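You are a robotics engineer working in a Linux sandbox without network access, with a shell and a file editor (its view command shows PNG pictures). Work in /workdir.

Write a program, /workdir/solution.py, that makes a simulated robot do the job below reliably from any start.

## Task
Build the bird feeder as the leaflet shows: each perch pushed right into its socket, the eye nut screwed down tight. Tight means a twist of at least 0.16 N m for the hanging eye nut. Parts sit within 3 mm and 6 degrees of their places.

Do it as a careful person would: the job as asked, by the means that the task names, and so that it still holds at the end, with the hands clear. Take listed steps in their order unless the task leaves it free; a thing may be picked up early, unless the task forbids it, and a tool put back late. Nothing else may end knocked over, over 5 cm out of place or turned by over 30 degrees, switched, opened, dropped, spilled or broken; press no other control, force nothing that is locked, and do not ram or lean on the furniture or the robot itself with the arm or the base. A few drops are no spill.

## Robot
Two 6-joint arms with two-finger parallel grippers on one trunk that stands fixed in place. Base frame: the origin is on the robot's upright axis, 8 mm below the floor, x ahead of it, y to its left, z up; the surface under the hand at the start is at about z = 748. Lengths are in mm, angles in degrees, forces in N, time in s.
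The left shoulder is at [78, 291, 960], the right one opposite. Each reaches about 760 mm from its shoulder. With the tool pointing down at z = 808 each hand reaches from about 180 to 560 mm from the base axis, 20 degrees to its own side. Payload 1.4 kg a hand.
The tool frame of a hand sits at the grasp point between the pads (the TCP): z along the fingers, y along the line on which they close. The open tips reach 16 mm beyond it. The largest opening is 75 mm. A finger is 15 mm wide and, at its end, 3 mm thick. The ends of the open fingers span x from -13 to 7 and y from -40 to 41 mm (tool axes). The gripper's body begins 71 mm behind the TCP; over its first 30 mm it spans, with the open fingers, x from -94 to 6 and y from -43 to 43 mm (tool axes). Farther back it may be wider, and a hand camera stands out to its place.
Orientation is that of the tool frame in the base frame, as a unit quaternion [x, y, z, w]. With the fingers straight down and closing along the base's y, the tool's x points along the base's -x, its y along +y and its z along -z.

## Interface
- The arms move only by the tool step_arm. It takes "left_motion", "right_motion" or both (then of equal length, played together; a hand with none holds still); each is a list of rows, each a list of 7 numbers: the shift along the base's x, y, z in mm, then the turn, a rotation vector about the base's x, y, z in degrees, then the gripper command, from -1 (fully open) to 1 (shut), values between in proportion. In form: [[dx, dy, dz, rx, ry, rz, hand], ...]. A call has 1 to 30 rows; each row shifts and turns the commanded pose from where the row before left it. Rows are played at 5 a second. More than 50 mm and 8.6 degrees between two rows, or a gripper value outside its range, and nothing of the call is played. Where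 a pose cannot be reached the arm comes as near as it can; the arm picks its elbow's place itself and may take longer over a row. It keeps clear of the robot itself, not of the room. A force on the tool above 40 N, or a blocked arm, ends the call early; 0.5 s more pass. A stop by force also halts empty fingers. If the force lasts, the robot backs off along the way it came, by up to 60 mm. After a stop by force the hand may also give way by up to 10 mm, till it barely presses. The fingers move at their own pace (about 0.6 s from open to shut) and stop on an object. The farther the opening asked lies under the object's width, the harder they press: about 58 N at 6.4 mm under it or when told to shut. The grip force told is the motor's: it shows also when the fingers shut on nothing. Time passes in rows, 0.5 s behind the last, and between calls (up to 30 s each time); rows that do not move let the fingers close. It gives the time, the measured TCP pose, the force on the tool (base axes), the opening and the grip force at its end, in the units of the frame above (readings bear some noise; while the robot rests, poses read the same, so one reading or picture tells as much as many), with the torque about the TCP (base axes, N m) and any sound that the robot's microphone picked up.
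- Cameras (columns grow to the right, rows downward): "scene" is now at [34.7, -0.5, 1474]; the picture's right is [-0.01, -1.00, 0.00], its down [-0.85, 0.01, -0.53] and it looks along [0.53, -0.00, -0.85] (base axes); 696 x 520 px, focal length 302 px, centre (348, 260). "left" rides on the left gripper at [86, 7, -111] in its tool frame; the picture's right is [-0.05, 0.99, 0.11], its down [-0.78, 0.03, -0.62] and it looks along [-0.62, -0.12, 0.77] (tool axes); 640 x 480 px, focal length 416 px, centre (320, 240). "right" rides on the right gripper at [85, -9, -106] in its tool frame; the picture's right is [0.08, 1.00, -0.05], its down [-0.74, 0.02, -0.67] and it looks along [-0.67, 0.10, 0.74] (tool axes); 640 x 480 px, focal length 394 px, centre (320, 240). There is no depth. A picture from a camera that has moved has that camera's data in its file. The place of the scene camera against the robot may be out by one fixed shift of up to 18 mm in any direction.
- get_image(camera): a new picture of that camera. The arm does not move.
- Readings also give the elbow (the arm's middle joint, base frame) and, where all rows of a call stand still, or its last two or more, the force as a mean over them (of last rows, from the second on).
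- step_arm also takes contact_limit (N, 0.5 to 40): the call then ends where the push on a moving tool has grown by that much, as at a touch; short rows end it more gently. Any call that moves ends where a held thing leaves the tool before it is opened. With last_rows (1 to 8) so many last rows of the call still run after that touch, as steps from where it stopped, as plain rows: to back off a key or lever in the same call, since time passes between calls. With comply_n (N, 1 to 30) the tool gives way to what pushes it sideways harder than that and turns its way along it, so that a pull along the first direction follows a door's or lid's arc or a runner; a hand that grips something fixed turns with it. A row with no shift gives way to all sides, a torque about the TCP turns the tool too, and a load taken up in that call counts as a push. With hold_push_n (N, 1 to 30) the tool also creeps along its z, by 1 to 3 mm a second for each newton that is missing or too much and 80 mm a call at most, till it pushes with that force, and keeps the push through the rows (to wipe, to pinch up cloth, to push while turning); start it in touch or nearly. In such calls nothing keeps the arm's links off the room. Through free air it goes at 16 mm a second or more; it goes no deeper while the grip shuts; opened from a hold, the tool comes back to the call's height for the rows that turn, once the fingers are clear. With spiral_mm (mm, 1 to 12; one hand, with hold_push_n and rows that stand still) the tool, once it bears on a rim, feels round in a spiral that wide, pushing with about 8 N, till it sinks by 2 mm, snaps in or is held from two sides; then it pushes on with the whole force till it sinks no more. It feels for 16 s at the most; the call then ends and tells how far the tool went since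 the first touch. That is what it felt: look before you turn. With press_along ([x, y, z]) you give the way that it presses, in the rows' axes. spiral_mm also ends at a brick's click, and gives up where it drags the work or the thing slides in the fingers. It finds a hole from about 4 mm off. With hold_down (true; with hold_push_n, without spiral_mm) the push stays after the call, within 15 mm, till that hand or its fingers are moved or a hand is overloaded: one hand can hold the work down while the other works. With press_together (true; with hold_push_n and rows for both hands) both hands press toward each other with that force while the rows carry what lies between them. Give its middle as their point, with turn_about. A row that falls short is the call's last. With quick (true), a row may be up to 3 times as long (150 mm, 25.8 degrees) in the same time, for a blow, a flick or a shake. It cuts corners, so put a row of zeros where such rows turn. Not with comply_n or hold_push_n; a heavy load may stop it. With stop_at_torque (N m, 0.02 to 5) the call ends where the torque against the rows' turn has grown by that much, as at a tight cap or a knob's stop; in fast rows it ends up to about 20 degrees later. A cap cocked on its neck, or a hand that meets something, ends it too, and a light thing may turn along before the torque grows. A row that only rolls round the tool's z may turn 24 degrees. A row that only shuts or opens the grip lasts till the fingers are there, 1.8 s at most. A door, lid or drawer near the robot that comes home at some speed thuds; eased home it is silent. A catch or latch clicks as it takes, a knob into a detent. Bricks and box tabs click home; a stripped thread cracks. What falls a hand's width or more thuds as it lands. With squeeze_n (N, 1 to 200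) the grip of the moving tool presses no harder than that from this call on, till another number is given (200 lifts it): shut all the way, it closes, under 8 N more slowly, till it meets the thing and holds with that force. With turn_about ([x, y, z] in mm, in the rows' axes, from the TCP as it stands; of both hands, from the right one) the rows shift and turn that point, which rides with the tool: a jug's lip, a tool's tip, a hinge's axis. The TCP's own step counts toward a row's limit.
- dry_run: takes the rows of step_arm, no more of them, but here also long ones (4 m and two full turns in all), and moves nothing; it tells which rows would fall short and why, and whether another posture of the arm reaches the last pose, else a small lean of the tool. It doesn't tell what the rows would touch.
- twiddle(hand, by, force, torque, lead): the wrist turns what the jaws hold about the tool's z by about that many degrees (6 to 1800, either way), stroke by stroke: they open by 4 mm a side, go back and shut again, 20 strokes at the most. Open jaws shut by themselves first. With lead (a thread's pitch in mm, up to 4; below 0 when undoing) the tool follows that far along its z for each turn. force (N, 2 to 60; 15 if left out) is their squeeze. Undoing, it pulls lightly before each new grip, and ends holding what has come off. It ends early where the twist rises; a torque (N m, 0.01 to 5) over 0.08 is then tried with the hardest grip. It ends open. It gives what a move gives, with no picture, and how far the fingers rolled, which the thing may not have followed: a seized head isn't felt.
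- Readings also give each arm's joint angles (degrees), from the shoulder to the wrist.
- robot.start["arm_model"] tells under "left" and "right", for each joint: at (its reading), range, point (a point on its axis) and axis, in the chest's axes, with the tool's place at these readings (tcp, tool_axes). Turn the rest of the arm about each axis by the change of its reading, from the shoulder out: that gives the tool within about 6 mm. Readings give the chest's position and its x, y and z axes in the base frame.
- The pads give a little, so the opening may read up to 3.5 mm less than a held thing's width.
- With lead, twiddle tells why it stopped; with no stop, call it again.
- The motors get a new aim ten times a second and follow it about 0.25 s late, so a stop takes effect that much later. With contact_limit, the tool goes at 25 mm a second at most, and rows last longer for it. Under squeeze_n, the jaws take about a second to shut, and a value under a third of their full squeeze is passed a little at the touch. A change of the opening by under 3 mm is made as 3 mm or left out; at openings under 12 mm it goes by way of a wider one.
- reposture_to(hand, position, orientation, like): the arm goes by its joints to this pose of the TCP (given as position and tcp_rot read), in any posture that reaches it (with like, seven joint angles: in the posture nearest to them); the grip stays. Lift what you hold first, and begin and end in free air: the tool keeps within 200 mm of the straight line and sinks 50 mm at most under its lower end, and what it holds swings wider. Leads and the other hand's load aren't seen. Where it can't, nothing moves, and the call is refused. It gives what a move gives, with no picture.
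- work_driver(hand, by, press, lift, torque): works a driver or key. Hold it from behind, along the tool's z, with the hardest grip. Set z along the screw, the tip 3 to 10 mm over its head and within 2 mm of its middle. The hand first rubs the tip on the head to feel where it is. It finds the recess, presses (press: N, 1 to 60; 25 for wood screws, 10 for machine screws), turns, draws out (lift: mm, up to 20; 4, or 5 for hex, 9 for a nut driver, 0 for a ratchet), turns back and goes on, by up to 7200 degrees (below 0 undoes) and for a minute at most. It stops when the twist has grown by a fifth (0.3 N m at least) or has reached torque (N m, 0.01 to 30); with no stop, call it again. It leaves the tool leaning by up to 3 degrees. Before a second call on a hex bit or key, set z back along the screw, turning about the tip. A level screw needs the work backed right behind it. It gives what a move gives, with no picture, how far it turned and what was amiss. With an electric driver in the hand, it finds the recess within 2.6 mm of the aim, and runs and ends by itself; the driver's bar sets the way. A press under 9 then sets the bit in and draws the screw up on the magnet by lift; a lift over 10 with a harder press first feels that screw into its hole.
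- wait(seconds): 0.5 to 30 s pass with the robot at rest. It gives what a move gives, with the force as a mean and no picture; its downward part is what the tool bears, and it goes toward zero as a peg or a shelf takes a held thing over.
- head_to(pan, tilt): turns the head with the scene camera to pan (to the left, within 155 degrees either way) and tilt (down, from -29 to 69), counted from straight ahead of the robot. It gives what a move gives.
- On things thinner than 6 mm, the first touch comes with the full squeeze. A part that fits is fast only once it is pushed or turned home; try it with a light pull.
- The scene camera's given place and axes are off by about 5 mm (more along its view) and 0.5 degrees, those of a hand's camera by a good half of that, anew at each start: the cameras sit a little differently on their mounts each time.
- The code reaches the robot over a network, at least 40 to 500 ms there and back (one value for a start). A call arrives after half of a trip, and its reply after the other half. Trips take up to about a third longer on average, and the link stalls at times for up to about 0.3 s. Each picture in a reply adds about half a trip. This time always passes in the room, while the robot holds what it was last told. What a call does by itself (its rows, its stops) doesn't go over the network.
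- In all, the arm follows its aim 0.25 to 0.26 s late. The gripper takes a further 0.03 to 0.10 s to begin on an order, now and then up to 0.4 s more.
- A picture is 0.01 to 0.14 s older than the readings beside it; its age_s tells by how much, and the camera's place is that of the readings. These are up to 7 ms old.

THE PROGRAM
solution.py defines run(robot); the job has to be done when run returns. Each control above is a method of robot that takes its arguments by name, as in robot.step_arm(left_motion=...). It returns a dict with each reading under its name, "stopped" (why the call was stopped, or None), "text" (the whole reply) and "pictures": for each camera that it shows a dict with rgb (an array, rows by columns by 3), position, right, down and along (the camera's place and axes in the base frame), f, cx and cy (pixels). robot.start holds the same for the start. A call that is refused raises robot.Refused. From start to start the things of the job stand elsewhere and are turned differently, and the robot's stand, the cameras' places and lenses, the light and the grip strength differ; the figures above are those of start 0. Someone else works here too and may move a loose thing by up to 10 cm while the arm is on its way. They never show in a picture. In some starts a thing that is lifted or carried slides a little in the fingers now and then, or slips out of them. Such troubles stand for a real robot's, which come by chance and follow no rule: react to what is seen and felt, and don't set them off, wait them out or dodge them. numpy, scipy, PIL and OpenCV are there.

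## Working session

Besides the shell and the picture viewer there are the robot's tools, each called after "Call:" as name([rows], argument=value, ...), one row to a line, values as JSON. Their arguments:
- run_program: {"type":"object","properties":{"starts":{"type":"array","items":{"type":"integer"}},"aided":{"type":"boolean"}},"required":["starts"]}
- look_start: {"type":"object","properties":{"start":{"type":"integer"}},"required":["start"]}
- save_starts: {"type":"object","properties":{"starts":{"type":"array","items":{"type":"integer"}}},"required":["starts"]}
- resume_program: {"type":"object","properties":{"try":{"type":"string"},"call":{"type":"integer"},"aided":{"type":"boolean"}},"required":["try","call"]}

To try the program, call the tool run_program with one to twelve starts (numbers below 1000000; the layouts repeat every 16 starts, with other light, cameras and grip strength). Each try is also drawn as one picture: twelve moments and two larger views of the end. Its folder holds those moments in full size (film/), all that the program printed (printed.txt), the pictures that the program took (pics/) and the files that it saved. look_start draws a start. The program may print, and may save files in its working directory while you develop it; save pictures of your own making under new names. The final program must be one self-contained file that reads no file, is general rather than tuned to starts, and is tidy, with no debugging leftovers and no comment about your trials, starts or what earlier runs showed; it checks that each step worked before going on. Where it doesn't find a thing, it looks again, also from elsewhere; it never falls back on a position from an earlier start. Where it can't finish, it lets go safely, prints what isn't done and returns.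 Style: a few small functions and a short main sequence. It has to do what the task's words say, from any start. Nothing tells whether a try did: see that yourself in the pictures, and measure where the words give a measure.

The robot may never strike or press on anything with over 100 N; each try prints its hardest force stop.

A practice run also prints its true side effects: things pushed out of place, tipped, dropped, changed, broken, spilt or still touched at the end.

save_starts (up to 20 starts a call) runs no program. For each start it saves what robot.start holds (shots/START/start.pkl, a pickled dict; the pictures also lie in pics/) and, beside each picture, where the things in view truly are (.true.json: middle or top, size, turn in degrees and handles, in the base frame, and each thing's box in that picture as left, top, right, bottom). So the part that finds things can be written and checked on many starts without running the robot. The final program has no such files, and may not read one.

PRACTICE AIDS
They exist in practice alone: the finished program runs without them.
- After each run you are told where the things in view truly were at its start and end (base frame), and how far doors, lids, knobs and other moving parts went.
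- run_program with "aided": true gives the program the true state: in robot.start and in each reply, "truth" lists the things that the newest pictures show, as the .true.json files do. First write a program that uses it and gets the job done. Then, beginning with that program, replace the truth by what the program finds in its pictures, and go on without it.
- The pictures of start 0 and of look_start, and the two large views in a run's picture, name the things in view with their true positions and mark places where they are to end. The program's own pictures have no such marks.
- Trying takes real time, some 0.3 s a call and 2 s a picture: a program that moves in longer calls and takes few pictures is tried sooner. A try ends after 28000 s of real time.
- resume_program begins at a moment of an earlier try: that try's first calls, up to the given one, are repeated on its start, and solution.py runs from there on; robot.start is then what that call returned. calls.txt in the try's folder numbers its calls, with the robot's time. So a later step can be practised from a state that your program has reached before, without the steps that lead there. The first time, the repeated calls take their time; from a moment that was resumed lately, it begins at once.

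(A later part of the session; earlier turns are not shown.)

```bash
cd /workdir && cat src/j_perch.py src/k_nut.py src/z_main.py
```

```text
# ---------------------------------------------------------------- the perches

PERCH_SEAT, PERCH_TRAVEL = 63.7, 19.3
HOLD_DOWN, FIRM_PUSH = 12, 12
RING_PLAY, IN_SOCKET = (0.5, 0.5, 0.2, 0.5, 0.5, 2.5), (7, 0.6, 0.6, 0, 2.5, 2.5)
DROOP = pose(-1.3 * Z, -3.5 * Y)
MOUTH_GUARD = Solid([(0, SOCKET_MOUTH + 5), (11, SOCKET_MOUTH), (11, SOCKET_MOUTH + 5)], SHAPES["ring"][2].frame).cloud(4)


def in_socket(world, ring, short=0):
    """The pose of a perch that points at the ring pose from its -x side and is so far short of its seat."""
    return ring @ pose(np.array([-PERCH_SEAT - short, 0, SOCKET_HEIGHT]) * world.scale)


def socket_stages(world, ring):
    return [raised(in_socket(world, ring, 40), 20), in_socket(world, ring, 30), in_socket(world, ring)]


def best_hold(world, arm, ring, points):
    """Score and grip for holding a ring pose away from its -x side, but so that the camera still sees that side."""
    grips = building_grips(world, "ring")[1]
    grips = grips[abs(azimuth(grips[:, :3, 2])) < 145]
    scores = ease(world, arm, placing_poses([ring], grips), points, WIDE_OPEN)
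    best = (np.minimum(scores, 6) * (100 - abs(abs(azimuth(grips[:, :3, 2])) - 132)) + scores).argmax()
    return scores[best], grips[best]


def plan_perch(world, ring, points):
    """Score, pushing arm, its wanted grips, the other's hold and all obstacles, for the -x socket of a ring pose."""
    plans = [(0, None, None, None, None)]
    for arm in world.arms:
        score, hold = best_hold(world, world.other(arm), ring, points)
        if score > 0:
            crowd = np.vstack([points, body_cloud(world.other(arm), [ring @ hold]),
                               apply(ring, np.vstack([CLOUDS["ring"], MOUTH_GUARD]) * world.scale)])
            grips, worth = wanted_grips(world, arm, "perch", socket_stages(world, ring), crowd)
            plans.append((min(score, worth.max(initial=0)), arm, {arm: (grips, worth)}, hold, crowd))
    return max(plans, key=lambda plan: plan[0])


def line_ease(world, line, points):
    """How easily all four perches can be pushed in if they lie along this line."""
    score = 99
    for seat, side in zip(*grid((SEATS[2], SEATS[4]), (0, 180))):
        if score > 0:
            score = min(score, plan_perch(world, on_rod(world, seat) @ spin(Z, line + side - world.line), points)[0])
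    return score


def choose_line(world):
    """Settles along which line the perches will lie, and makes room for the hands if there is none."""
    lines = np.arange(0, 180, 10)
    for attempt in range(8):
        scores = np.array([line_ease(world, line, scenery(world, *world.loose("cone"))) for line in lines])
        world.line = lines[(scores * (4 + (np.roll(scores, 1) > 0) + (np.roll(scores, -1) > 0))).argmax()]
        note("LINE", world.line, scores.round().astype(int))
        if scores.max() > 2 / (1 + attempt) and plan_strokes(world, origin(on_rod(world, SEATS[-1])))[0] > 4:
            return
        make_room(world)
    raise Trouble("there is no room for the perches")


def make_room(world):
    """Drags the base to where both arms reach it, or else shifts the part that is nearest to it."""
    base = world.stack[0]
    here, shifts = origin(base.pose()) * (1, 1, 0), box(np.arange(-100, 101, 10), np.arange(-100, 101, 10), [0])
    gaps = cKDTree(scenery(world, *world.stack)[:, :2]).query(np.linspace(here + 0 * shifts, here + shifts, 6)[..., :2])[0]
    ranges = np.max([norm((here + shifts - origin(arm.mount))[:, :2], axis=1) for arm in world.arms], 0)
    costs = np.maximum(ranges, 660) + 0.1 * norm(shifts, axis=1) + 9 * np.maximum(95 - gaps[1:].min(0), 0)
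    costs += 9 * np.maximum(((here + shifts + Z) @ world.area.T).max(1), 0)
    if len(world.stack) == 1 and costs.min() < costs[len(costs) // 2] - 20:
        drag_base(world, shifts[costs.argmin()])
    else:
        nearest = min(world.loose(*set(KIT) - {"perch"}), key=lambda part: norm((part.cloud() - here)[:, :2], axis=1).min())
        relay(world, nearest, lambda place: norm((origin(place) - here)[:2]) / 20 - 12)


def drag_base(world, shift):
    base, grips = world.stack[0], building_grips(world, "base").reshape(-1, 4, 4)
    goal = pose(shift) @ base.pose()
    wanted = {arm: (grips, taking_ease(world, arm, base, goal, grips)) for arm in world.arms}
    score, arm, grip = best_grip(world, base, base.pose(), wanted)
    if score <= 0:
        raise Trouble("the base cannot be taken")
    note("DRAG", shift, score, arm.name)
    grasp(world, arm, base, grip)
    tool = pose(shift) @ arm.pose()
    bear(world, {arm: 3 * unit(shift)}, 2)
    glide(world, arm, tool, pace=6)
    bear(world, {arm: 0}, 2)
    note("dragged", difference(goal, base.pose()))
    release(world, arm, pose(np.r_[origin(base.pose())[:2], world.level]))
    look(world, arm)


def claim(world, perch, mine, theirs):
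    """High for a perch that is easy to take with my grips and hard to take with the other arm's."""
    own, other = (best_grip(world, perch, perch.pose(), wanted)[0] for wanted in (mine, theirs))
    return 3 * min(own, 3) + 0.2 * own - min(other, 5)


def ring_of(world, socket):
    return world.stack[2 if socket < 2 else 4]


def facing(world, socket):
    """The pose of a ring, turned so that this one of the four sockets lies on its -x side."""
    return ring_of(world, socket).pose() @ spin(Z, 180 * socket)


def shortfall(world, socket, perch):
    """By how much a perch stands farther out of a socket than it should."""
    return -(inv(in_socket(world, facing(world, socket))) @ perch.pose())[0, 3]


def perches_in(world, socket):
    return [part for part in world.parts if part.parent is ring_of(world, socket) and shortfall(world, socket, part) > -PERCH_SEAT]


def offer_perch(world, socket, arm, wanted, crowd):
    """Brings a loose perch before a socket, sees from the side how it is held, and tells how it is turned."""
    holder = world.other(arm)
    perch = max(world.loose("perch"), key=lambda perch: claim(world, perch, wanted, {holder: wanted[arm]}))
    grip = fetch(world, perch, wanted)[1]
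    stages = socket_stages(world, facing(world, socket))
    turn = best_turn(world, arm, stages, grip, crowd)
    attend(world, arm, origin(stages[-1]), placing_poses(stages, turn @ inv(perch.local())))
    perch.loosen((5, 0, 0, 0, 0, 0))
    watch(world, arm)
    before = in_socket(world, facing(world, socket), PERCH_TRAVEL + 12) @ turn
    check_room(world, arm, before, crowd, 3)
    glide(world, arm, carrying(arm, before), 8)
    perch.loosen((3, 0, 0, 0, 0, 0))
    watch(world, arm)
    return turn


def retake_perch(world, socket, arm, wanted, perch):
    """Takes hold of a perch that sticks in its socket, and tells how it is turned."""
    score, _, grip = best_grip(world, perch, perch.pose(), wanted)
    if score <= 0:
        raise Trouble("a perch cannot be taken again")
    grasp(world, arm, perch, grip)
    local = inv(in_socket(world, facing(world, socket))) @ perch.pose()
    return max(TURNS["perch"], key=lambda turn: (turn * local).sum())


def push_home(world, socket, arm, turn):
    """Slides the perch down its socket and pushes it firmly home, shaking it so that it doesn't jam."""
    holder, way = world.other(arm), facing(world, socket)[:3, 0]
    bear(world, {arm: 2 * way, holder: -6 * Z - 3 * way}, 3)
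    glide(world, arm, carrying(arm, in_socket(world, facing(world, socket)) @ turn), 4)
    note("slid", origin(inv(in_socket(world, facing(world, socket))) @ arm.load.pose()))
    for _ in range(3):
        bear(world, {arm: FIRM_PUSH * way, holder: -HOLD_DOWN * Z - FIRM_PUSH * way}, 20, arm)
        note("pushed", origin(inv(in_socket(world, facing(world, socket))) @ arm.load.pose()), norm(arm.force))
        bear(world, {arm: 0, holder: 0})
        note("relaxed", origin(inv(in_socket(world, facing(world, socket))) @ arm.load.pose()))
        if shortfall(world, socket, arm.load) < 1:
            break


def measure_perch(world, socket, perch):
    """Looks from the side, with one hand and if in doubt the other, how deep a perch sits. Tells whether that showed."""
    ring, readings = ring_of(world, socket), []
    world.stack[0].scatter(2)
    ring.loosen(RING_PLAY)
    for arm in sorted(world.arms, key=lambda arm: origin(arm.mount) @ facing(world, socket)[:3, 0]):
        stand_by(world, arm, origin(perch.pose()), azimuth(perch.pose()[:3, 0]))
        view = world.view(arm)
        seek_stack(world, [view])
        perch.put(ring, in_socket(world, facing(world, socket)) @ DROOP, IN_SOCKET)
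        before, share = world.belief.state(), fit_all(view, [perch])[perch] or 0
        note("PERCHED", shortfall(world, socket, perch), azimuth(ring.pose()[:3, 0]), share and agreement(view, perch, view.edges(perch)))
        if share > 0.7 and agreement(view, perch, view.edges(perch)) > 0.53 and shortfall(world, socket, perch) > -2.5:
            readings.append(shortfall(world, socket, perch))
            if readings[-1] < 1.5:
                return True
        world.belief.restore(before)
    perch.put(ring, in_socket(world, facing(world, socket), min(readings, default=0)) @ DROOP, (2, *IN_SOCKET[1:]))
    return bool(readings)


def fit_perch(world, socket):
    """Pushes a perch into a socket while the other hand holds the ring against the push."""
    ring, begun = ring_of(world, socket), perches_in(world, socket)
    score, arm, wanted, hold, crowd = plan_perch(world, facing(world, socket), scenery(world, ring, *begun))
    if score <= 0:
        raise Trouble("there is no room to push a perch in")
    note("PERCH", socket, score, arm.name)
    turn = retake_perch(world, socket, arm, wanted, *begun) if begun else offer_perch(world, socket, arm, wanted, crowd)
    perch, holder = arm.load, world.other(arm)
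    clasp(world, holder, ring, spin(Z, 180 * socket) @ hold, 40)
    world.stack[0].scatter(0.5)
    ring.loosen(RING_PLAY)
    watch(world, arm)
    if not begun:
        enter(world, arm, lambda: in_socket(world, facing(world, socket), PERCH_TRAVEL - 1) @ turn,
              turn[0, :3] * PERCH_HALF * world.scale, facing(world, socket)[:3, 0])
    push_home(world, socket, arm, turn)
    release(world, arm, in_socket(world, facing(world, socket)) @ DROOP, ring, IN_SOCKET)
    let_go(world, holder, "ring")
    if not measure_perch(world, socket, perch) and not begun:
        raise Trouble("a perch cannot be made out and has to be felt for")
    if shortfall(world, socket, perch) > 1.5 + 0.5 * world.retries:
        raise Trouble("a perch is not home")


def find_turn(world):
    """Sees from the perches how far the feeder has turned along with the nut."""
    base, perches = world.stack[0], [part for part in world.parts if part.kind == "perch"]
    for arm in world.arms:
        stand_by(world, arm, origin(world.stack[3].pose()), world.line)
    views = [world.view(arm) for arm in world.arms]
    seek(views, [base, world.stack[-2]], base.scatter, (1, 8))
    if seek(views, perches, lambda doubt: base.loosen((0, 0, 0, 0, 0, doubt)), (6, 15, 25)) < 0.7:
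        raise Trouble("the perches cannot be made out")
    note("TURN", azimuth(world.stack[2].pose()[:3, 0]))


def check_perch(world, socket):
    """Pushes a perch in again if it has worked loose."""
    for perch in perches_in(world, socket):
        if not measure_perch(world, socket, perch):
            raise Trouble("the perch cannot be made out")
        if shortfall(world, socket, perch) < 2.4:
            return
    fit_perch(world, socket)


def true_up(world):
    """Turns the upper ring until its perches lie over the lower ones."""
    lower, upper = world.stack[2], world.stack[4]
    for _ in range(4):
        error = wrap(azimuth(lower.pose()[:3, 0]) - azimuth(upper.pose()[:3, 0]), 180)
        note("TRUE UP", error)
        if abs(error) < 2 + world.retries:
            return
        grips = building_grips(world, "ring").reshape(-1, 4, 4)
        score, arm, grip = best_grip(world, upper, upper.pose(), {arm: (grips, 12) for arm in world.arms})
        if score <= 0:
            break
        make_way(world, world.other(arm), body_cloud(arm, placing_poses([upper.pose()], grip)))
        clasp(world, arm, upper, grip, 25)
        glide(world, arm, upper.pose() @ spin(Z, error) @ inv(upper.pose()) @ arm.pose())
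        upper.put(world.stack[0], upper.pose() @ spin(Z, error), (0.6, 0.6, 0.5, 0.2, 0.2, 3))
        lower.loosen((0, 0, 0, 0, 0, 2))
        let_go(world, arm, "ring")
        look(world, arm)
    raise Trouble("the perches are not in one line")


# ---------------------------------------------------------------- the eye nut

ROOF_TOP, EYE_OPENING, STROKE, NUT_PRESS, TIGHT = 35.4, 50, 102, 17, 0.16


def on_eye(foot, heading):
    """Tool poses that have the eye of a nut with this foot between the jaws."""
    return pose(foot) @ crossing(heading, 76, 30, 15)


def plan_strokes(world, foot):
    """Score, arm and first heading for the easiest clockwise stroke."""
    headings, plans = np.arange(-180, 180, 6), []
    for arm in world.arms:
        stages = placing_poses([np.eye(4)], on_eye(foot, headings))
        scores = ease(world, arm, stages, scenery(world, *world.stack[len(SEATS) - 1:]), EYE_OPENING)
        scores = np.min([np.roll(scores, shift) for shift in range(STROKE // 6 + 1)], 0)
        plans.append((scores.max(), arm, headings[scores.argmax()]))
    note("STROKES", np.array([plan[::2] for plan in plans]).ravel())
    return max(plans, key=lambda plan: plan[0])


def is_tight(twists):
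    """Whether the last readings exceed the twist asked for beyond doubt; the early ones show the joints' friction."""
    excess = np.sort(twists[-8:]) - np.clip(np.median(twists[:max(len(twists) - 8, 4)]), 0.05, 0.14)
    return excess.sum() > 8 * TIGHT or excess[-3:].sum() > 3 * (TIGHT + 0.13)


def firm_stroke(world, arm, start, end, twists):
    """Turns in short steps and reads the twist after each. The push keeps the base from turning along.

    Jaws that ride over the eye's rim are turned back, since they would snap shut and whirl the feeder round."""
    width, foot = arm.opening, origin(world.stack[-1].pose())
    bear(world, {arm: -NUT_PRESS * Z})
    for heading in np.linspace(start, end, int((start - end) / 7) + 2)[1:]:
        reply = glide(world, arm, on_eye(foot, heading))
        width = max(width, arm.opening)
        note("twist", heading, arm.twist(reply), arm.opening, reply[arm.name + "_torque"][2], np.array(reply[arm.name + "_contact_force"]))
        if 15 < arm.opening < width - 0.75:
            glide(world, arm, on_eye(foot, heading + np.arccos(1 - (width - arm.opening) / 26) / RAD))
            break
        twists.append(arm.twist(reply))
        if is_tight(twists):
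            break
    bear(world, {arm: 0})


def stroke(world, arm, first, twists):
    """Turns the eye by one stroke, gripping its faces or else its rim; with twists, firmly.

    The jaws come at the rim a little late, so that it can only slip forward."""
    nut = world.stack[-1]
    behind = (first - azimuth(nut.pose()[:3, 0])) % 180
    start = first - (behind if behind < 94 else max(behind - STROKE, 0))
    settle(world, arm, on_eye(origin(nut.pose()), start))
    with suppress(Slip):
        set_jaws(world, arm, 0, squeeze_n=20 if twists is None else 200)
        note("STROKE", behind, arm.opening)
        if arm.opening > 3 and twists is None:
            bear(world, {arm: -1.5 * Z}, 1)
            glide(world, arm, on_eye(origin(nut.pose()), first - STROKE))
            bear(world, {arm: 0}, 1)
        elif arm.opening > 3:
            firm_stroke(world, arm, start, first - STROKE, twists)
    yaw = azimuth(arm.pose()[:3, 2]) - STROKE * (arm.opening > 15)
    nut.put(world.stack[0], pose(nut.point(0, 0, -0.25), yaw * Z), (0.3, 0.3, 0.5, 0.2, 0.2, 2 if arm.opening > 3 else 30))
    set_jaws(world, arm, EYE_OPENING)


def nut_gap(world):
    """Measures how far the nut stands over the roof."""
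    base, roof, nut = world.stack[0], *world.stack[-2:]
    if not seek([world.view(eye) for eye in world.arms], [roof, nut], base.scatter, (1, 8)):
        raise Trouble("the nut is not where it was")
    note("gap", nut.point(0, 0, 0)[2] - roof.point(0, 0, ROOF_TOP)[2])
    return nut.point(0, 0, 0)[2] - roof.point(0, 0, ROOF_TOP)[2]


def screw_down(world):
    """Runs the nut down in light strokes and tightens it in firm ones."""
    foot = origin(world.stack[-1].pose())
    score, arm, first = plan_strokes(world, foot)
    if score <= 0:
        raise Trouble("the nut is out of reach")
    arm.grip, twists = EYE_OPENING, []
    tools = on_eye(foot, first - STROKE * np.array([0.3, 0, 1, 0.5]))
    attend(world, arm, foot, [*backed(tools, 70), *tools])
    for _ in range(20):
        if nut_gap(world) < 1.3:
            break
        stroke(world, arm, first, None)
    for _ in range(9):
        stroke(world, arm, first, twists)
        if nut_gap(world) < 1.6 and twists and is_tight(twists):
            with suppress(Trouble):
                glide(world, arm, backed(arm.pose(), 70))
            return
    raise Trouble("the nut does not get tight")

# ---------------------------------------------------------------- the job

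def put_aside(world, arm):
    """Puts the load down at a free place."""
    part, grips = arm.load, {arm: (inv(arm.load.local())[None], 12)}
    set_down(world, arm, max(free_places(world, part, 150), key=lambda place: best_grip(world, part, raised(place, 4), grips)[0]))


def free_hands(world):
    """Takes both hands off the feeder. A load that has slipped out is missing, or else has fallen down the rod."""
    bear(world, {arm: 0 for arm in world.arms})
    for arm in sorted(world.arms, key=lambda arm: not arm.load):
        part, arm.lag = arm.load, Lag()
        if part in world.stack:
            release(world, arm, pose(np.r_[origin(part.pose())[:2], world.level]))
        elif part and arm.opening > 3:
            lift(world, arm)
        elif part:
            arm.load, seat = None, on_rod(world, SEATS[len(world.stack)])
            if norm((origin(part.pose()) - origin(seat))[:2]) > 25 or part.kind == "perch":
                world.lose(part)
            part.put(world.stack[0], pose(origin(seat), azimuth(part.pose()[:3, 0]) * Z), ON_ROD)
        if not arm.load and not arm.grip:
            set_jaws(world, arm, min(arm.opening + 30, WIDE_OPEN))
            glide(world, arm, backed(arm.pose(), 70))


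def recover(world):
    """Finds again whatever has gone astray, and empties both hands."""
    free_hands(world)
    survey(world, False)
    for arm in world.arms:
        if arm.load:
            put_aside(world, arm)


def insist(world, step, *arguments):
    """Does one step of the job, and starts it afresh after any mishap. Gives the last mishap if it never worked."""
    for world.retries in range(6):
        try:
            if world.retries:
                recover(world)
            step(world, *arguments)
            return None
        except Exception as error:
            note("TROUBLE", error if isinstance(error, Trouble) else __import__("traceback").format_exc())
            mishap = error
    return mishap


def withdraw(world):
    """Puts down whatever is still held and parks both hands."""
    if not all(arm.grip for arm in world.arms):
        free_hands(world)
    for arm in world.arms:
        if arm.load:
            put_aside(world, arm)
        hover(world, arm)


STEPS = [
    ("finding the parts", survey, True),
    ("mapping the table", map_room),
    ("making room round the base", choose_line),
    ("cone", stack, "cone"),
    ("lower ring", stack, "ring"),
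    ("first perch", fit_perch, 0),
    ("second perch", fit_perch, 1),
    ("lower tube", stack, "tube"),
    ("upper ring", stack, "ring"),
    ("third perch", fit_perch, 2),
    ("fourth perch", fit_perch, 3),
    ("lining up the perches", true_up),
    ("upper tube", stack, "tube"),
    ("lid", stack, "lid"),
    ("roof", stack, "roof"),
    ("eye nut", stack, "nut"),
    ("tightening the nut", screw_down),
    ("finding the perches again", find_turn),
    *[(f"checking perch {socket + 1}", check_perch, socket) for socket in range(4)],
]


def run(robot):
    world = World(robot)
    for done, (name, step, *arguments) in enumerate(STEPS):
        note("STEP", name)
        mishap = insist(world, step, *arguments)
        if mishap:
            print(f"Gave up at {name}: {mishap}. Not done:", ", ".join(rest[0] for rest in STEPS[done:]))
            break
        trace_step(world, name)
    else:
        print("The feeder is built.")
    for _ in range(3):
        with suppress(Trouble, robot.Refused):
            return withdraw(world)
```

```bash
cd /workdir && cat src/g_motion.py src/d_arm.py
```

```text
# ---------------------------------------------------------------- moving

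def obstacles(world, arm, ignore=()):
    """Points on everything that an arm has to keep clear of."""
    other = world.other(arm)
    clouds = [part.cloud() for part in world.parts if part is not arm.load and part not in ignore]
    if other not in ignore:
        clouds += [apply(frame, hull.cloud) for hull, frame in other.pieces(other.joints, other.opening)]
    return np.vstack(clouds + [world.fixtures])


def clearance(world, arm, joints, points, opening=None, gripping=False):
    """The least distance of an arm from the points and the table, for each row of joint angles.

    For a grip the load is left out, and the fingertips need hardly any room over the table."""
    pieces = arm.pieces(joints, arm.opening if opening is None else opening)
    if arm.load and not gripping:
        pieces.append((LOADS[arm.load.kind], pieces[4][1] @ arm.load.local()))
    heights = np.array([apply(frames, hull.corners)[..., 2].min(1) - world.level for hull, frames in pieces])
    heights[:2] *= 20 if gripping else 1
    outward = (spin(Z, -joints[:, 0]) @ link_frames(np.eye(4), joints)[4])[:, 0, 3]
    return np.min([*(hull.distance(frames, points) for hull, frames in pieces), *heights, outward - 70], 0)


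def joint_line(start, goal, step=2.5):
    return np.linspace(start, goal, int(abs((goal - start) * (1, 1, 1, 0.6, 0.5, 0.4)).max() / step) + 2)


def find_path(world, arm, goal, margin=25):
    """Joint waypoints to the goal that keep a margin, as far as both ends allow it."""
    points, ends = obstacles(world, arm), np.array([arm.joints, goal])
    tight = np.minimum(clearance(world, arm, ends, points) - 3, margin)

    def free(start, end):
        line = joint_line(start, end)
        needed = np.minimum((tight + 0.8 * abs(line[:, None] - ends).max(2)).min(1), margin)
        return (clearance(world, arm, line, points) >= needed).all()

    if free(*ends):
        return [arm.joints, goal]
    trees = [[[end]] for end in ends]
    for attempt in range(400):
        near, far = trees[attempt % 2], trees[1 - attempt % 2]
        route = near[world.rng.integers(len(near))] if attempt > 20 else near[0]
        lean = np.array([0, -12, 0, 0, 0, 0]) + world.rng.uniform(-0.05, 0.25, (8, 1)) * (far[0][0] - route[-1])
        steps = world.rng.uniform(0.3, 1.2) * (lean + world.rng.normal(size=(8, 6)) * (10, 12, 15, 15, 12, 12))
        vias = np.clip(route[-1] + steps, *JOINT_LIMITS)
        via = vias[clearance(world, arm, vias, points).argmax()]
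        if free(route[-1], via):
            near.append(route + [via])
            for rest in sorted(far, key=lambda rest: norm(rest[-1] - via))[:2]:
                if free(via, rest[-1]):
                    path = near[-1] + rest[::-1]
                    for i in range(len(path) - 2, 0, -1):
                        if free(path[i - 1], path[i + 1]):
                            del path[i]
                    return path[::-1] if attempt % 2 else path
    return None


def rows_to(arm, commands):
    """step_arm rows through joint commands, and the aim they end at. They are rounded as the robot rounds them."""
    rows, aim = [], arm.aim
    for goal in link_frames(arm.mount, commands)[-1]:
        step = difference(goal, aim)
        rows.append(np.r_[step[:3].round(1), step[3:].round(2), 1 - 2 * arm.grip / WIDE_OPEN].tolist())
        aim = nudged(aim, np.array(rows[-1][:6]))
    return rows, aim


def compose(commands, forces):
    """Rows and final aim for each arm that goes through joint commands while its force goes over to a given one."""
    lines, counts = {}, 1
    for arm, joints in commands.items():
        joints = np.vstack([arm.command, joints])
        pushes = np.linspace(arm.force, forces.get(arm, arm.force), len(joints))
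        lines[arm] = np.clip(joints + yielding(joints, pushes), *JOINT_LIMITS)
        aims = link_frames(arm.mount, lines[arm])[-1]
        lengths = norm(difference(aims[1:], aims[:-1]).reshape(-1, 2, 3), axis=2)
        counts = np.maximum(counts, (lengths / (46, 8.1)).max(1).astype(int) + 1)
    return {arm: rows_to(arm, subdivided(line, counts)) for arm, line in lines.items()}


def play(world, commands, forces={}, **options):
    """Plays rows of joint commands, for one arm or for both."""
    motions = {}
    for arm, (rows, aim) in compose(commands, forces).items():
        motions[arm.name + "_motion"] = rows
        arm.aim, arm.command, arm.force = aim, commands[arm][-1], forces.get(arm, arm.force) * np.ones(3)
    for first in range(0, len(rows), 30):
        reply = world.call("step_arm", **{key: rows[first:first + 30] for key, rows in motions.items()}, **options)
        if reply["stopped"] or "out of reach" in reply["text"]:
            note("STOPPED", reply["stopped"], [line for line in reply["text"].splitlines() if "out of reach" in line])
            for arm in world.arms:
                take_aim(world, arm, reply["stopped"])
            reason = reply["stopped"] or "out of reach"
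            kind = Slip if "left the tool" in reason else Crowded if "other arm" in reason + reply["text"] else Trouble
            raise kind(f"a move ended early ({reason})")
    return reply


def take_aim(world, arm, stopped=False):
    """Makes the arm's aim known again by setting it to where the arm is, as a stop does roughly by itself."""
    joints, here = arm.joints, link_frames(arm.mount, arm.joints)[-1]
    position, turn = origin(here).round(1), Rotation.from_matrix(here[:3, :3]).as_quat().round(3)
    try:
        world.call("reposture_to", hand=arm.name, position=position.tolist(), orientation=turn.tolist(), like=arm.posture)
    except world.robot.Refused:
        note("REFUSED")
        if not stopped:
            return
    arm.aim, arm.command, arm.force = quaternion_pose(position, turn), joints, np.zeros(3)


def bear(world, forces, rows=5, shaken=None):
    """Lets arms push, from where they are, with these forces, or with as much of them as the robot allows."""
    while True:
        commands = {arm: np.linspace(arm.command, arm.joints + arm.lag.predict(arm.joints, 0), rows + 1)[1:] for arm in forces}
        if shaken:
            commands[shaken] += tremor(rows)
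        if max(norm(force) for force in forces.values()) < 2.5:
            return play(world, commands, forces)
        trial = world.robot.dry_run(**{arm.name + "_motion": plan[0] for arm, plan in compose(commands, forces).items()})
        if "short by" not in trial["text"]:
            with suppress(Crowded):
                return play(world, commands, forces)
        note("DRY", trial["text"][:60])
        forces = {arm: 0.8 * force for arm, force in forces.items()}


def set_jaws(world, arm, opening, **options):
    arm.grip = opening
    play(world, {arm: np.tile(arm.command, (2, 1))}, **options)


def paced(arm, line, pace, turn):
    """Thins a dense line of joint angles out to rows of at most that shift and turn, which start and end gently."""
    tools = link_frames(arm.mount, line)[-1]
    steps = difference(tools[1:], tools[:-1])
    progress = np.r_[0, np.cumsum(np.maximum(norm(steps[:, :3], axis=1) / pace, norm(steps[:, 3:], axis=1) / turn))]
    count = int(progress[-1] + 2)
    speeds = np.minimum(np.minimum(np.arange(count), np.arange(count)[::-1]) + 1, 2)
    where = np.cumsum(speeds) / speeds.sum() * progress[-1]
    return np.transpose([np.interp(where, progress, angles) for angles in line.T])


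def led(arm, legs):
    """Commands that lead the joints along legs of rows, ahead of them by their lag, and the last leg's sides."""
    starts = [arm.joints] + [leg[-1] for leg in legs]
    sides = [np.clip((leg[-1] - start) / 0.15, -1, 1) for leg, start in zip(legs, starts)]
    return np.vstack([leg + arm.lag.predict(leg, side) for leg, side in zip(legs, sides)]), sides[-1]


def move_freely(world, arm, commands, sides, noise):
    """Plays commands that should touch nothing, and learns from where the joints come to rest."""
    play(world, {arm: commands})
    miss = difference(*link_frames(arm.mount, np.array([arm.command - arm.lag.predict(arm.joints, sides), arm.joints]))[-1])
    if norm(miss[:3]) > 18 or norm(miss[3:]) > 4:
        note("LAG", miss)
        take_aim(world, arm)
        raise Trouble(f"the {arm.name} arm is held back")
    arm.lag.learn(arm.joints, sides, arm.command - arm.joints, noise)


def travel(world, arm, goal, polite=True):
    """Goes through free air to these joint angles. If polite, an idle arm that is in the way is parked first."""
    if abs(goal - goal.clip(*JOINT_LIMITS)).max() > 2:
        raise Trouble(f"a place is out of the {arm.name} arm's reach")
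    path = find_path(world, arm, goal)
    if not path and polite and world.other(arm).grip:
        hover(world, world.other(arm), polite=False)
        path = find_path(world, arm, goal)
    path = path or find_path(world, arm, goal, 12)
    if not path:
        raise Trouble(f"there is no free way for the {arm.name} arm")
    move_freely(world, arm, *led(arm, [paced(arm, joint_line(*leg), 40, 7.5) for leg in zip(path, path[1:])]), 1)


def straight(arm, tool, pace):
    """Legs of rows that take the tool straight to a true pose, at a pace in mm a row."""
    way = difference(tool, arm.pose())
    shares = np.linspace(0, 1, int(norm(way * (1, 1, 1, 3, 3, 3)) / 30) + 2)[1:, None]
    line = arm.solve(nudged(np.array([arm.pose()] * len(shares)), shares * way))[0]
    rows = paced(arm, np.vstack([arm.joints, line]), pace, 6)
    return np.array_split(rows, min(len(shares), len(rows)))


def glide(world, arm, tool, pace=12):
    """Goes straight to a tool pose, to within a few millimetres. An idle arm that proves to be in the way is parked."""
    if world.other(arm).grip:
        with suppress(Crowded):
            return play(world, {arm: led(arm, straight(arm, tool, pace))[0]})
        hover(world, world.other(arm), polite=False)
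    return play(world, {arm: led(arm, straight(arm, tool, pace))[0]})


def tremor(count):
    """Offsets for so many rows that shake the joints loose from their friction, fading toward the end."""
    sizes = np.minimum(1.05 + 0.16 * np.arange(count), 2.5) * (-1) ** np.arange(count)
    return np.outer(np.r_[0, sizes[1:]][::-1], (0.25, 0.6, -0.45, 0.4, 0.4, 0.3))


def settle(world, arm, tool, tolerance=2, tries=5):
    """Goes straight and exactly to a tool pose, and tells by how much it is still off."""
    if arm.solve(tool)[1] < -2:
        raise Trouble(f"a place is out of the {arm.name} arm's reach")
    for attempt in range(tries):
        line = straight(arm, tool, 8)
        goal = line[-1][-1]
        if norm(origin(tool) - origin(arm.pose())) > 10:
            approach, rest = led(arm, line)[0], np.tile(goal, (11, 1))
        else:
            approach, rest = np.zeros((0, 6)), np.vstack([np.linspace(arm.joints, goal, 5)] + [goal] * 9)
        move_freely(world, arm, np.vstack([approach, rest + arm.lag.predict(goal, 0) + tremor(len(rest))]), 0, 0.28)
        error = norm(origin(tool) - origin(arm.pose()))
        note("settle", difference(tool, arm.pose()))
        if error < tolerance * (1 + attempt / 3):
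            break
    return error


def stir(world, arm, way, radius):
    """Shakes the tool round in a spiral across the way that it presses, so that its load finds a hole."""
    phase = np.linspace(0, 1, 30)
    offsets = spin(way, 900 * phase)[:, :3, :3] @ unit(np.cross(way, X + Z)) * radius * np.sin(np.pi * phase)[:, None]
    play(world, {arm: arm.command + arm.solve(pose(offsets) @ arm.pose())[0] - arm.joints + tremor(30)})


def hover(world, arm, outward=95, radius=220, polite=True):
    """Takes a hand above everything on the table; by default off to its side, where it hides nothing."""
    heading = outward if arm.name == "left" else -outward
    tool = arm.mount @ spin(Z, heading) @ pose((radius, 0, 105)) @ aimed(0, 20)
    travel(world, arm, joint_angles(arm.mount, tool)[0], polite)


SIGHT = 24


def viewpoints(world, arm, target, points):
    """Free joint angles from which the hand's camera sees the target, with their distances and elevations."""
    heading, distance, elevation = grid(np.arange(-130, 131, 10), (190, 240, 300, 390), (5, 20, 35, 55))
    sight = spin(Y, -SIGHT)[:3, 2]
    tools = pose(target) @ aimed(heading, 90 - SIGHT - elevation) @ slide(sight, -distance) @ pose(-origin(arm.camera_mount))
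    joints, room = arm.solve(tools)
    keep = room > 9
    if keep.any():
        keep[keep] = clearance(world, arm, joints[keep], points, WIDE_OPEN) > 25
    return joints[keep], distance[keep], elevation[keep]


def body_cloud(arm, tools):
    """Points on the arm for each of the tool poses."""
    pieces = arm.pieces(arm.solve(np.array(tools))[0], WIDE_OPEN)
    return thinned(np.vstack([apply(frames, hull.cloud).reshape(-1, 3) for hull, frames in pieces]), 20)


def ease(world, arm, stages, points, opening):
    """How roomy each candidate is through all its stages (tool poses): above zero it can be done."""
    joints, room = zip(*(arm.solve(tools) for tools in stages))
    score = np.minimum(np.min(room, 0) - 3 + 0.4 * world.retries, 12)
    for stage in joints:
        good = score > 0
        if good.any():
            score[good] = np.minimum(score[good], clearance(world, arm, stage[good], points, opening, gripping=True))
    return score + 0.02 * np.minimum(np.min(room, 0), 40) * (score > 0)


def in_sight(eyes, target, points):
    """Which of the eyes see the target past all the points."""
    ranges = np.arange(45, 185, 5)
    gaps = cKDTree(points).query(target + unit(eyes - target)[:, None] * ranges[:, None], distance_upper_bound=20)[0]
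    return (gaps > 3 + 0.08 * ranges).all(1)


def stand_by(world, arm, target, bearing, keep_out=np.zeros((0, 3))):
    """Takes an arm to where its camera sees the target across the bearing, and clear of the keep_out points."""
    points = np.vstack([obstacles(world, arm), keep_out])
    joints, distance, elevation = viewpoints(world, arm, target, points)
    if len(joints):
        eyes = origin(arm.links(joints)[-1] @ arm.camera_mount)
        across = norm(np.cross(unit(eyes - target), spin(Z, bearing)[:3, 0]), axis=1)
        clear = in_sight(eyes, target, np.vstack([obstacles(world, arm, [world.other(arm)]), keep_out]))
        scores = across ** 2 / distance * (1 - abs(elevation - 15) / 80) * (0.1 + clear) * world.whims(len(eyes))
        for i in np.argsort(-scores)[:3]:
            if find_path(world, arm, joints[i]):
                note("stand by", azimuth(target - eyes[i]), distance[i], elevation[i], scores[i] * 200)
                return travel(world, arm, joints[i])
    hover(world, arm)


def make_way(world, arm, keep_out):
    """Parks an arm if it is near the keep_out points."""
    if min(hull.distance(frames, keep_out) for hull, frames in arm.pieces(arm.joints[None], arm.opening)) < 40:
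        hover(world, arm)


# ---------------------------------------------------------------- the arms

JOINT_AXES = np.array([Z, Y, Y, Y, X, Z])
JOINT_SHIFTS = np.array([(0, 0, 0), (20, 0, 0), (0, 0, 264), (-60, 0, 245), (0, 0, 74), (0, 0, 0)])
JOINT_LIMITS = np.array([(-140, -85, 18, -88, -88, -118), (140, 118, 170, 88, 88, 118)])
WRIST_TO_TCP = pose((44, 0, 166.4))
MASSES = [(1, (0, 0, 132), 1.3), (2, (-30, 0, 122), 1.0), (3, (0, 0, 37), 0.4), (5, (4, 0, 66), 1.0)]
BACKLASH = np.array([0.12, 0, 0, 0, 0.06, 0.02])
JOINT_PLAY = (0.06, 0.05, 0.06, 0.1, 0.1, 0.1)
STIFFNESS = np.array([80, 80, 80, 10, 10, 10]) * RAD * 1000
WIDE_OPEN, TCP_ERROR = 75, 6


def link_frames(shoulder, joints):
    """The frames of the six links and of the tool."""
    frames = [shoulder]
    for i in range(6):
        frames.append(frames[-1] @ pose(JOINT_SHIFTS[i], np.multiply.outer(joints[..., i], JOINT_AXES[i])))
    return frames[1:] + [frames[-1] @ WRIST_TO_TCP]


def joint_angles(shoulder, tools):
    """Joint angles for tool poses, and by how many mm each pose lies inside the arm's reach."""
    wrist = inv(shoulder) @ tools @ inv(WRIST_TO_TCP)
    pan = azimuth(origin(wrist))
    planar = spin(Z, -pan) @ wrist
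    pitch, roll = azimuth(planar[..., [2, 0], 2]), azimuth(planar[..., 1, [1, 0]])
    yaw = -np.arcsin(planar[..., 1, 2].clip(-1, 1)) / RAD
    out = planar[..., 0, 3] - 20 - 74 * np.sin(pitch * RAD)
    up = planar[..., 2, 3] - 74 * np.cos(pitch * RAD)
    upper, fore, span = 264, np.hypot(60, 245), np.hypot(out, up)
    bend = np.arccos(np.clip((span ** 2 - upper ** 2 - fore ** 2) / (2 * upper * fore), -1, 1))
    lift = (np.arctan2(out, up) - np.arctan2(fore * np.sin(bend), upper + fore * np.cos(bend))) / RAD
    elbow = (bend + np.arctan2(60, 245)) / RAD
    return np.stack([pan, lift, elbow, wrap(pitch - lift - elbow), yaw, roll], -1), upper + fore - span


def gravity_torques(joints):
    frames = link_frames(np.eye(4), joints)
    torques = np.zeros(np.shape(joints))
    for link, centre, mass in MASSES:
        for i in range(1, min(link, 4) + 1):
            lever = apply(frames[link], np.array(centre)) - origin(frames[i])
            torques[..., i] += (np.cross(lever, -0.0098 * mass * Z) * (frames[i][..., :3, :3] @ JOINT_AXES[i])).sum(-1)
    return torques


def levers(frames, point):
    """How fast each joint moves the point, in mm a radian."""
    return np.stack([np.cross(frame[..., :3, :3] @ axis, point - origin(frame))
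                     for frame, axis in zip(frames, JOINT_AXES)], -2)


def yielding(joints, force):
    """By how much the joints' commands must lead for the tool to exert this force."""
    frames = link_frames(np.eye(4), joints)
    return (levers(frames, origin(frames[-1])) * force[..., None, :]).sum(-1) / STIFFNESS


class Lag(Belief):
    """Learns how far the soft joints stay behind their commands, from weight and from friction."""
    LOCAL = np.array([0.03, 0.1, 0.1, 0.2, 0.1, 0.06])
    SCATTER = np.array([0.3, 0.4, 0.6, 0.7, 0.5, 0.5])

    def __init__(self):
        super().__init__(25)
        self.local = self.add(self.LOCAL)
        self.add([0, 0.04, 0.03, 0.2, 0.2, 0] + [0.06] * 6 + [0, 0.015, 0, 0, 0, 0])
        self.mean[12:24] = [0.22, 0.2, 0.2, 0.35, 0.35, 0.3] + [0, 0.06, 0.04, 0, 0, 0]
        self.weight = self.add([0])

    def carry(self, weight):
        self.fade(self.weight, [0.2 * weight], 0)
        self.mean[self.weight] = weight

    def slopes(self, joints, sides):
        torques = gravity_torques(joints)
        terms = np.broadcast_arrays(1, torques, sides, sides * abs(torques))
        return np.concatenate([term[..., None] * np.eye(6) for term in terms] + [yielding(joints, Z)[..., None]], -1)

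    def predict(self, joints, sides):
        """The lag at these angles for joints that slide upward (side 1) or downward (-1)."""
        return self.slopes(joints, sides) @ self.mean

    def learn(self, joints, sides, lag, noise):
        self.observe(self.slopes(joints, sides), (lag - self.predict(joints, sides)).clip(-1, 1), noise * self.SCATTER)


def camera_pose(picture):
    axes = Rotation.from_matrix(np.transpose([picture[key] for key in ("right", "down", "along")]))
    return pose(picture["position"], axes.as_rotvec() / RAD)


class Arm:
    """One arm: what it reads, what it was told, and where its links truly are."""
    kind = "hand"

    def __init__(self, belief, name, start):
        self.belief, self.name, self.load, self.posture = belief, name, None, None
        self.mount = pose((60, 300 if name == "left" else -300, 960))
        self.shoulder = Frame(belief, None, self.mount, (25, 25, 25, 0.5, 0.9, 0.3))
        self.offsets = belief.add((0.5, 0.7, 0.7, 2.5, 2.5, 2.5))
        self.sag = belief.add((0, 0.03, 0.03, 0.25, 0.3, 0))
        belief.mean[self.sag] = (0, 0.05, 0.03, 0.3, 0.5, 0)
        self.play = belief.add(JOINT_PLAY)
        self.aim = self.reading(start)
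        self.joints, self.slack, self.lag = joint_angles(self.mount, self.aim)[0], np.zeros(6), Lag()
        self.command, self.force, self.grip, self.opening = self.joints, np.zeros(3), WIDE_OPEN, WIDE_OPEN
        self.camera_mount = inv(self.aim) @ camera_pose(start["pictures"][name])
        self.camera = Frame(belief, self, self.pose() @ self.camera_mount, (2.5, 2.5, 3.5, 0.3, 0.3, 0.3))
        belief.tighten((inv(adjoint(self.pose())) @ self.jacobian())[:3], np.eye(3) / TCP_ERROR ** 2)

    def reading(self, reply):
        return quaternion_pose(reply[self.name + "_position"], reply[self.name + "_tcp_rot"])

    def follow(self, tool):
        """Takes in a new reading of the tool's pose."""
        joints = joint_angles(self.mount, tool)[0]
        slack = np.clip(self.slack - (joints - self.joints), -BACKLASH, BACKLASH)
        self.belief.cov[self.play, self.play] += np.square(0.6 * (slack - self.slack))
        self.belief.fade(self.play, JOINT_PLAY, np.exp(-norm(joints - self.joints) / 25))
        self.lag.fade(self.lag.local, Lag.LOCAL, np.exp(-norm(joints - self.joints) / 150))
        self.joints, self.slack = joints, slack

    def errors(self, joints):
        mean = self.belief.mean
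        return mean[self.offsets] + mean[self.sag] * gravity_torques(joints) + mean[self.play] + self.slack

    def links(self, joints):
        return link_frames(self.shoulder.pose(), joints + self.errors(joints))

    def pose(self):
        return self.links(self.joints)[-1]

    shape = pose

    def jacobian(self):
        result = self.shoulder.jacobian()
        twists = np.array([adjoint(link)[:, 3:] @ axis for link, axis in zip(self.links(self.joints), JOINT_AXES)]).T
        result[:, self.offsets] = result[:, self.play] = twists
        result[:, self.sag] = twists * gravity_torques(self.joints)
        return result

    def solve(self, tools):
        """The readings at which the tool truly has these poses, and the room to the arm's limits."""
        (joints, reach), (bare, bare_reach) = (joint_angles(shoulder, tools) for shoulder in (self.shoulder.pose(), self.mount))
        joints = joints - self.errors(joints - self.errors(joints))
        rooms = [np.minimum(angles - JOINT_LIMITS[0], JOINT_LIMITS[1] - angles).min(-1) for angles in (joints, bare)]
        return joints, np.min([rooms[0], reach, rooms[1] + 2, bare_reach], 0)

    def twist(self, reply):
        """The torque on the tool about the upright. The robot reckons it with the joints as read, not as they are."""
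        read, true = (np.c_[levers(links, origin(links[-1])) / 1000, [link[:3, :3] @ axis for link, axis in zip(links, JOINT_AXES)]]
                      for links in (link_frames(self.mount, self.joints), self.links(self.joints)))
        return np.linalg.solve(true, read @ np.r_[reply[self.name + "_contact_force"], reply[self.name + "_torque"]])[5]

    def pieces(self, joints, opening):
        """The convex pieces of arm and hand with their frames; the four finger pieces come first."""
        links = self.links(joints)
        tool = links[-1]
        jaws = [tool @ np.diag([1, side, 1, 1]) @ slide(Y, opening / 2) for side in (1, -1)]
        return ([(hull, jaw) for hull in FINGER for jaw in jaws] + [(hull, tool) for hull in PALM + [BOOM]]
                + [(LENS, tool @ self.camera_mount), (WRIST, links[3]), (FOREARM, links[2]), (UPPER_ARM, links[1])])
```

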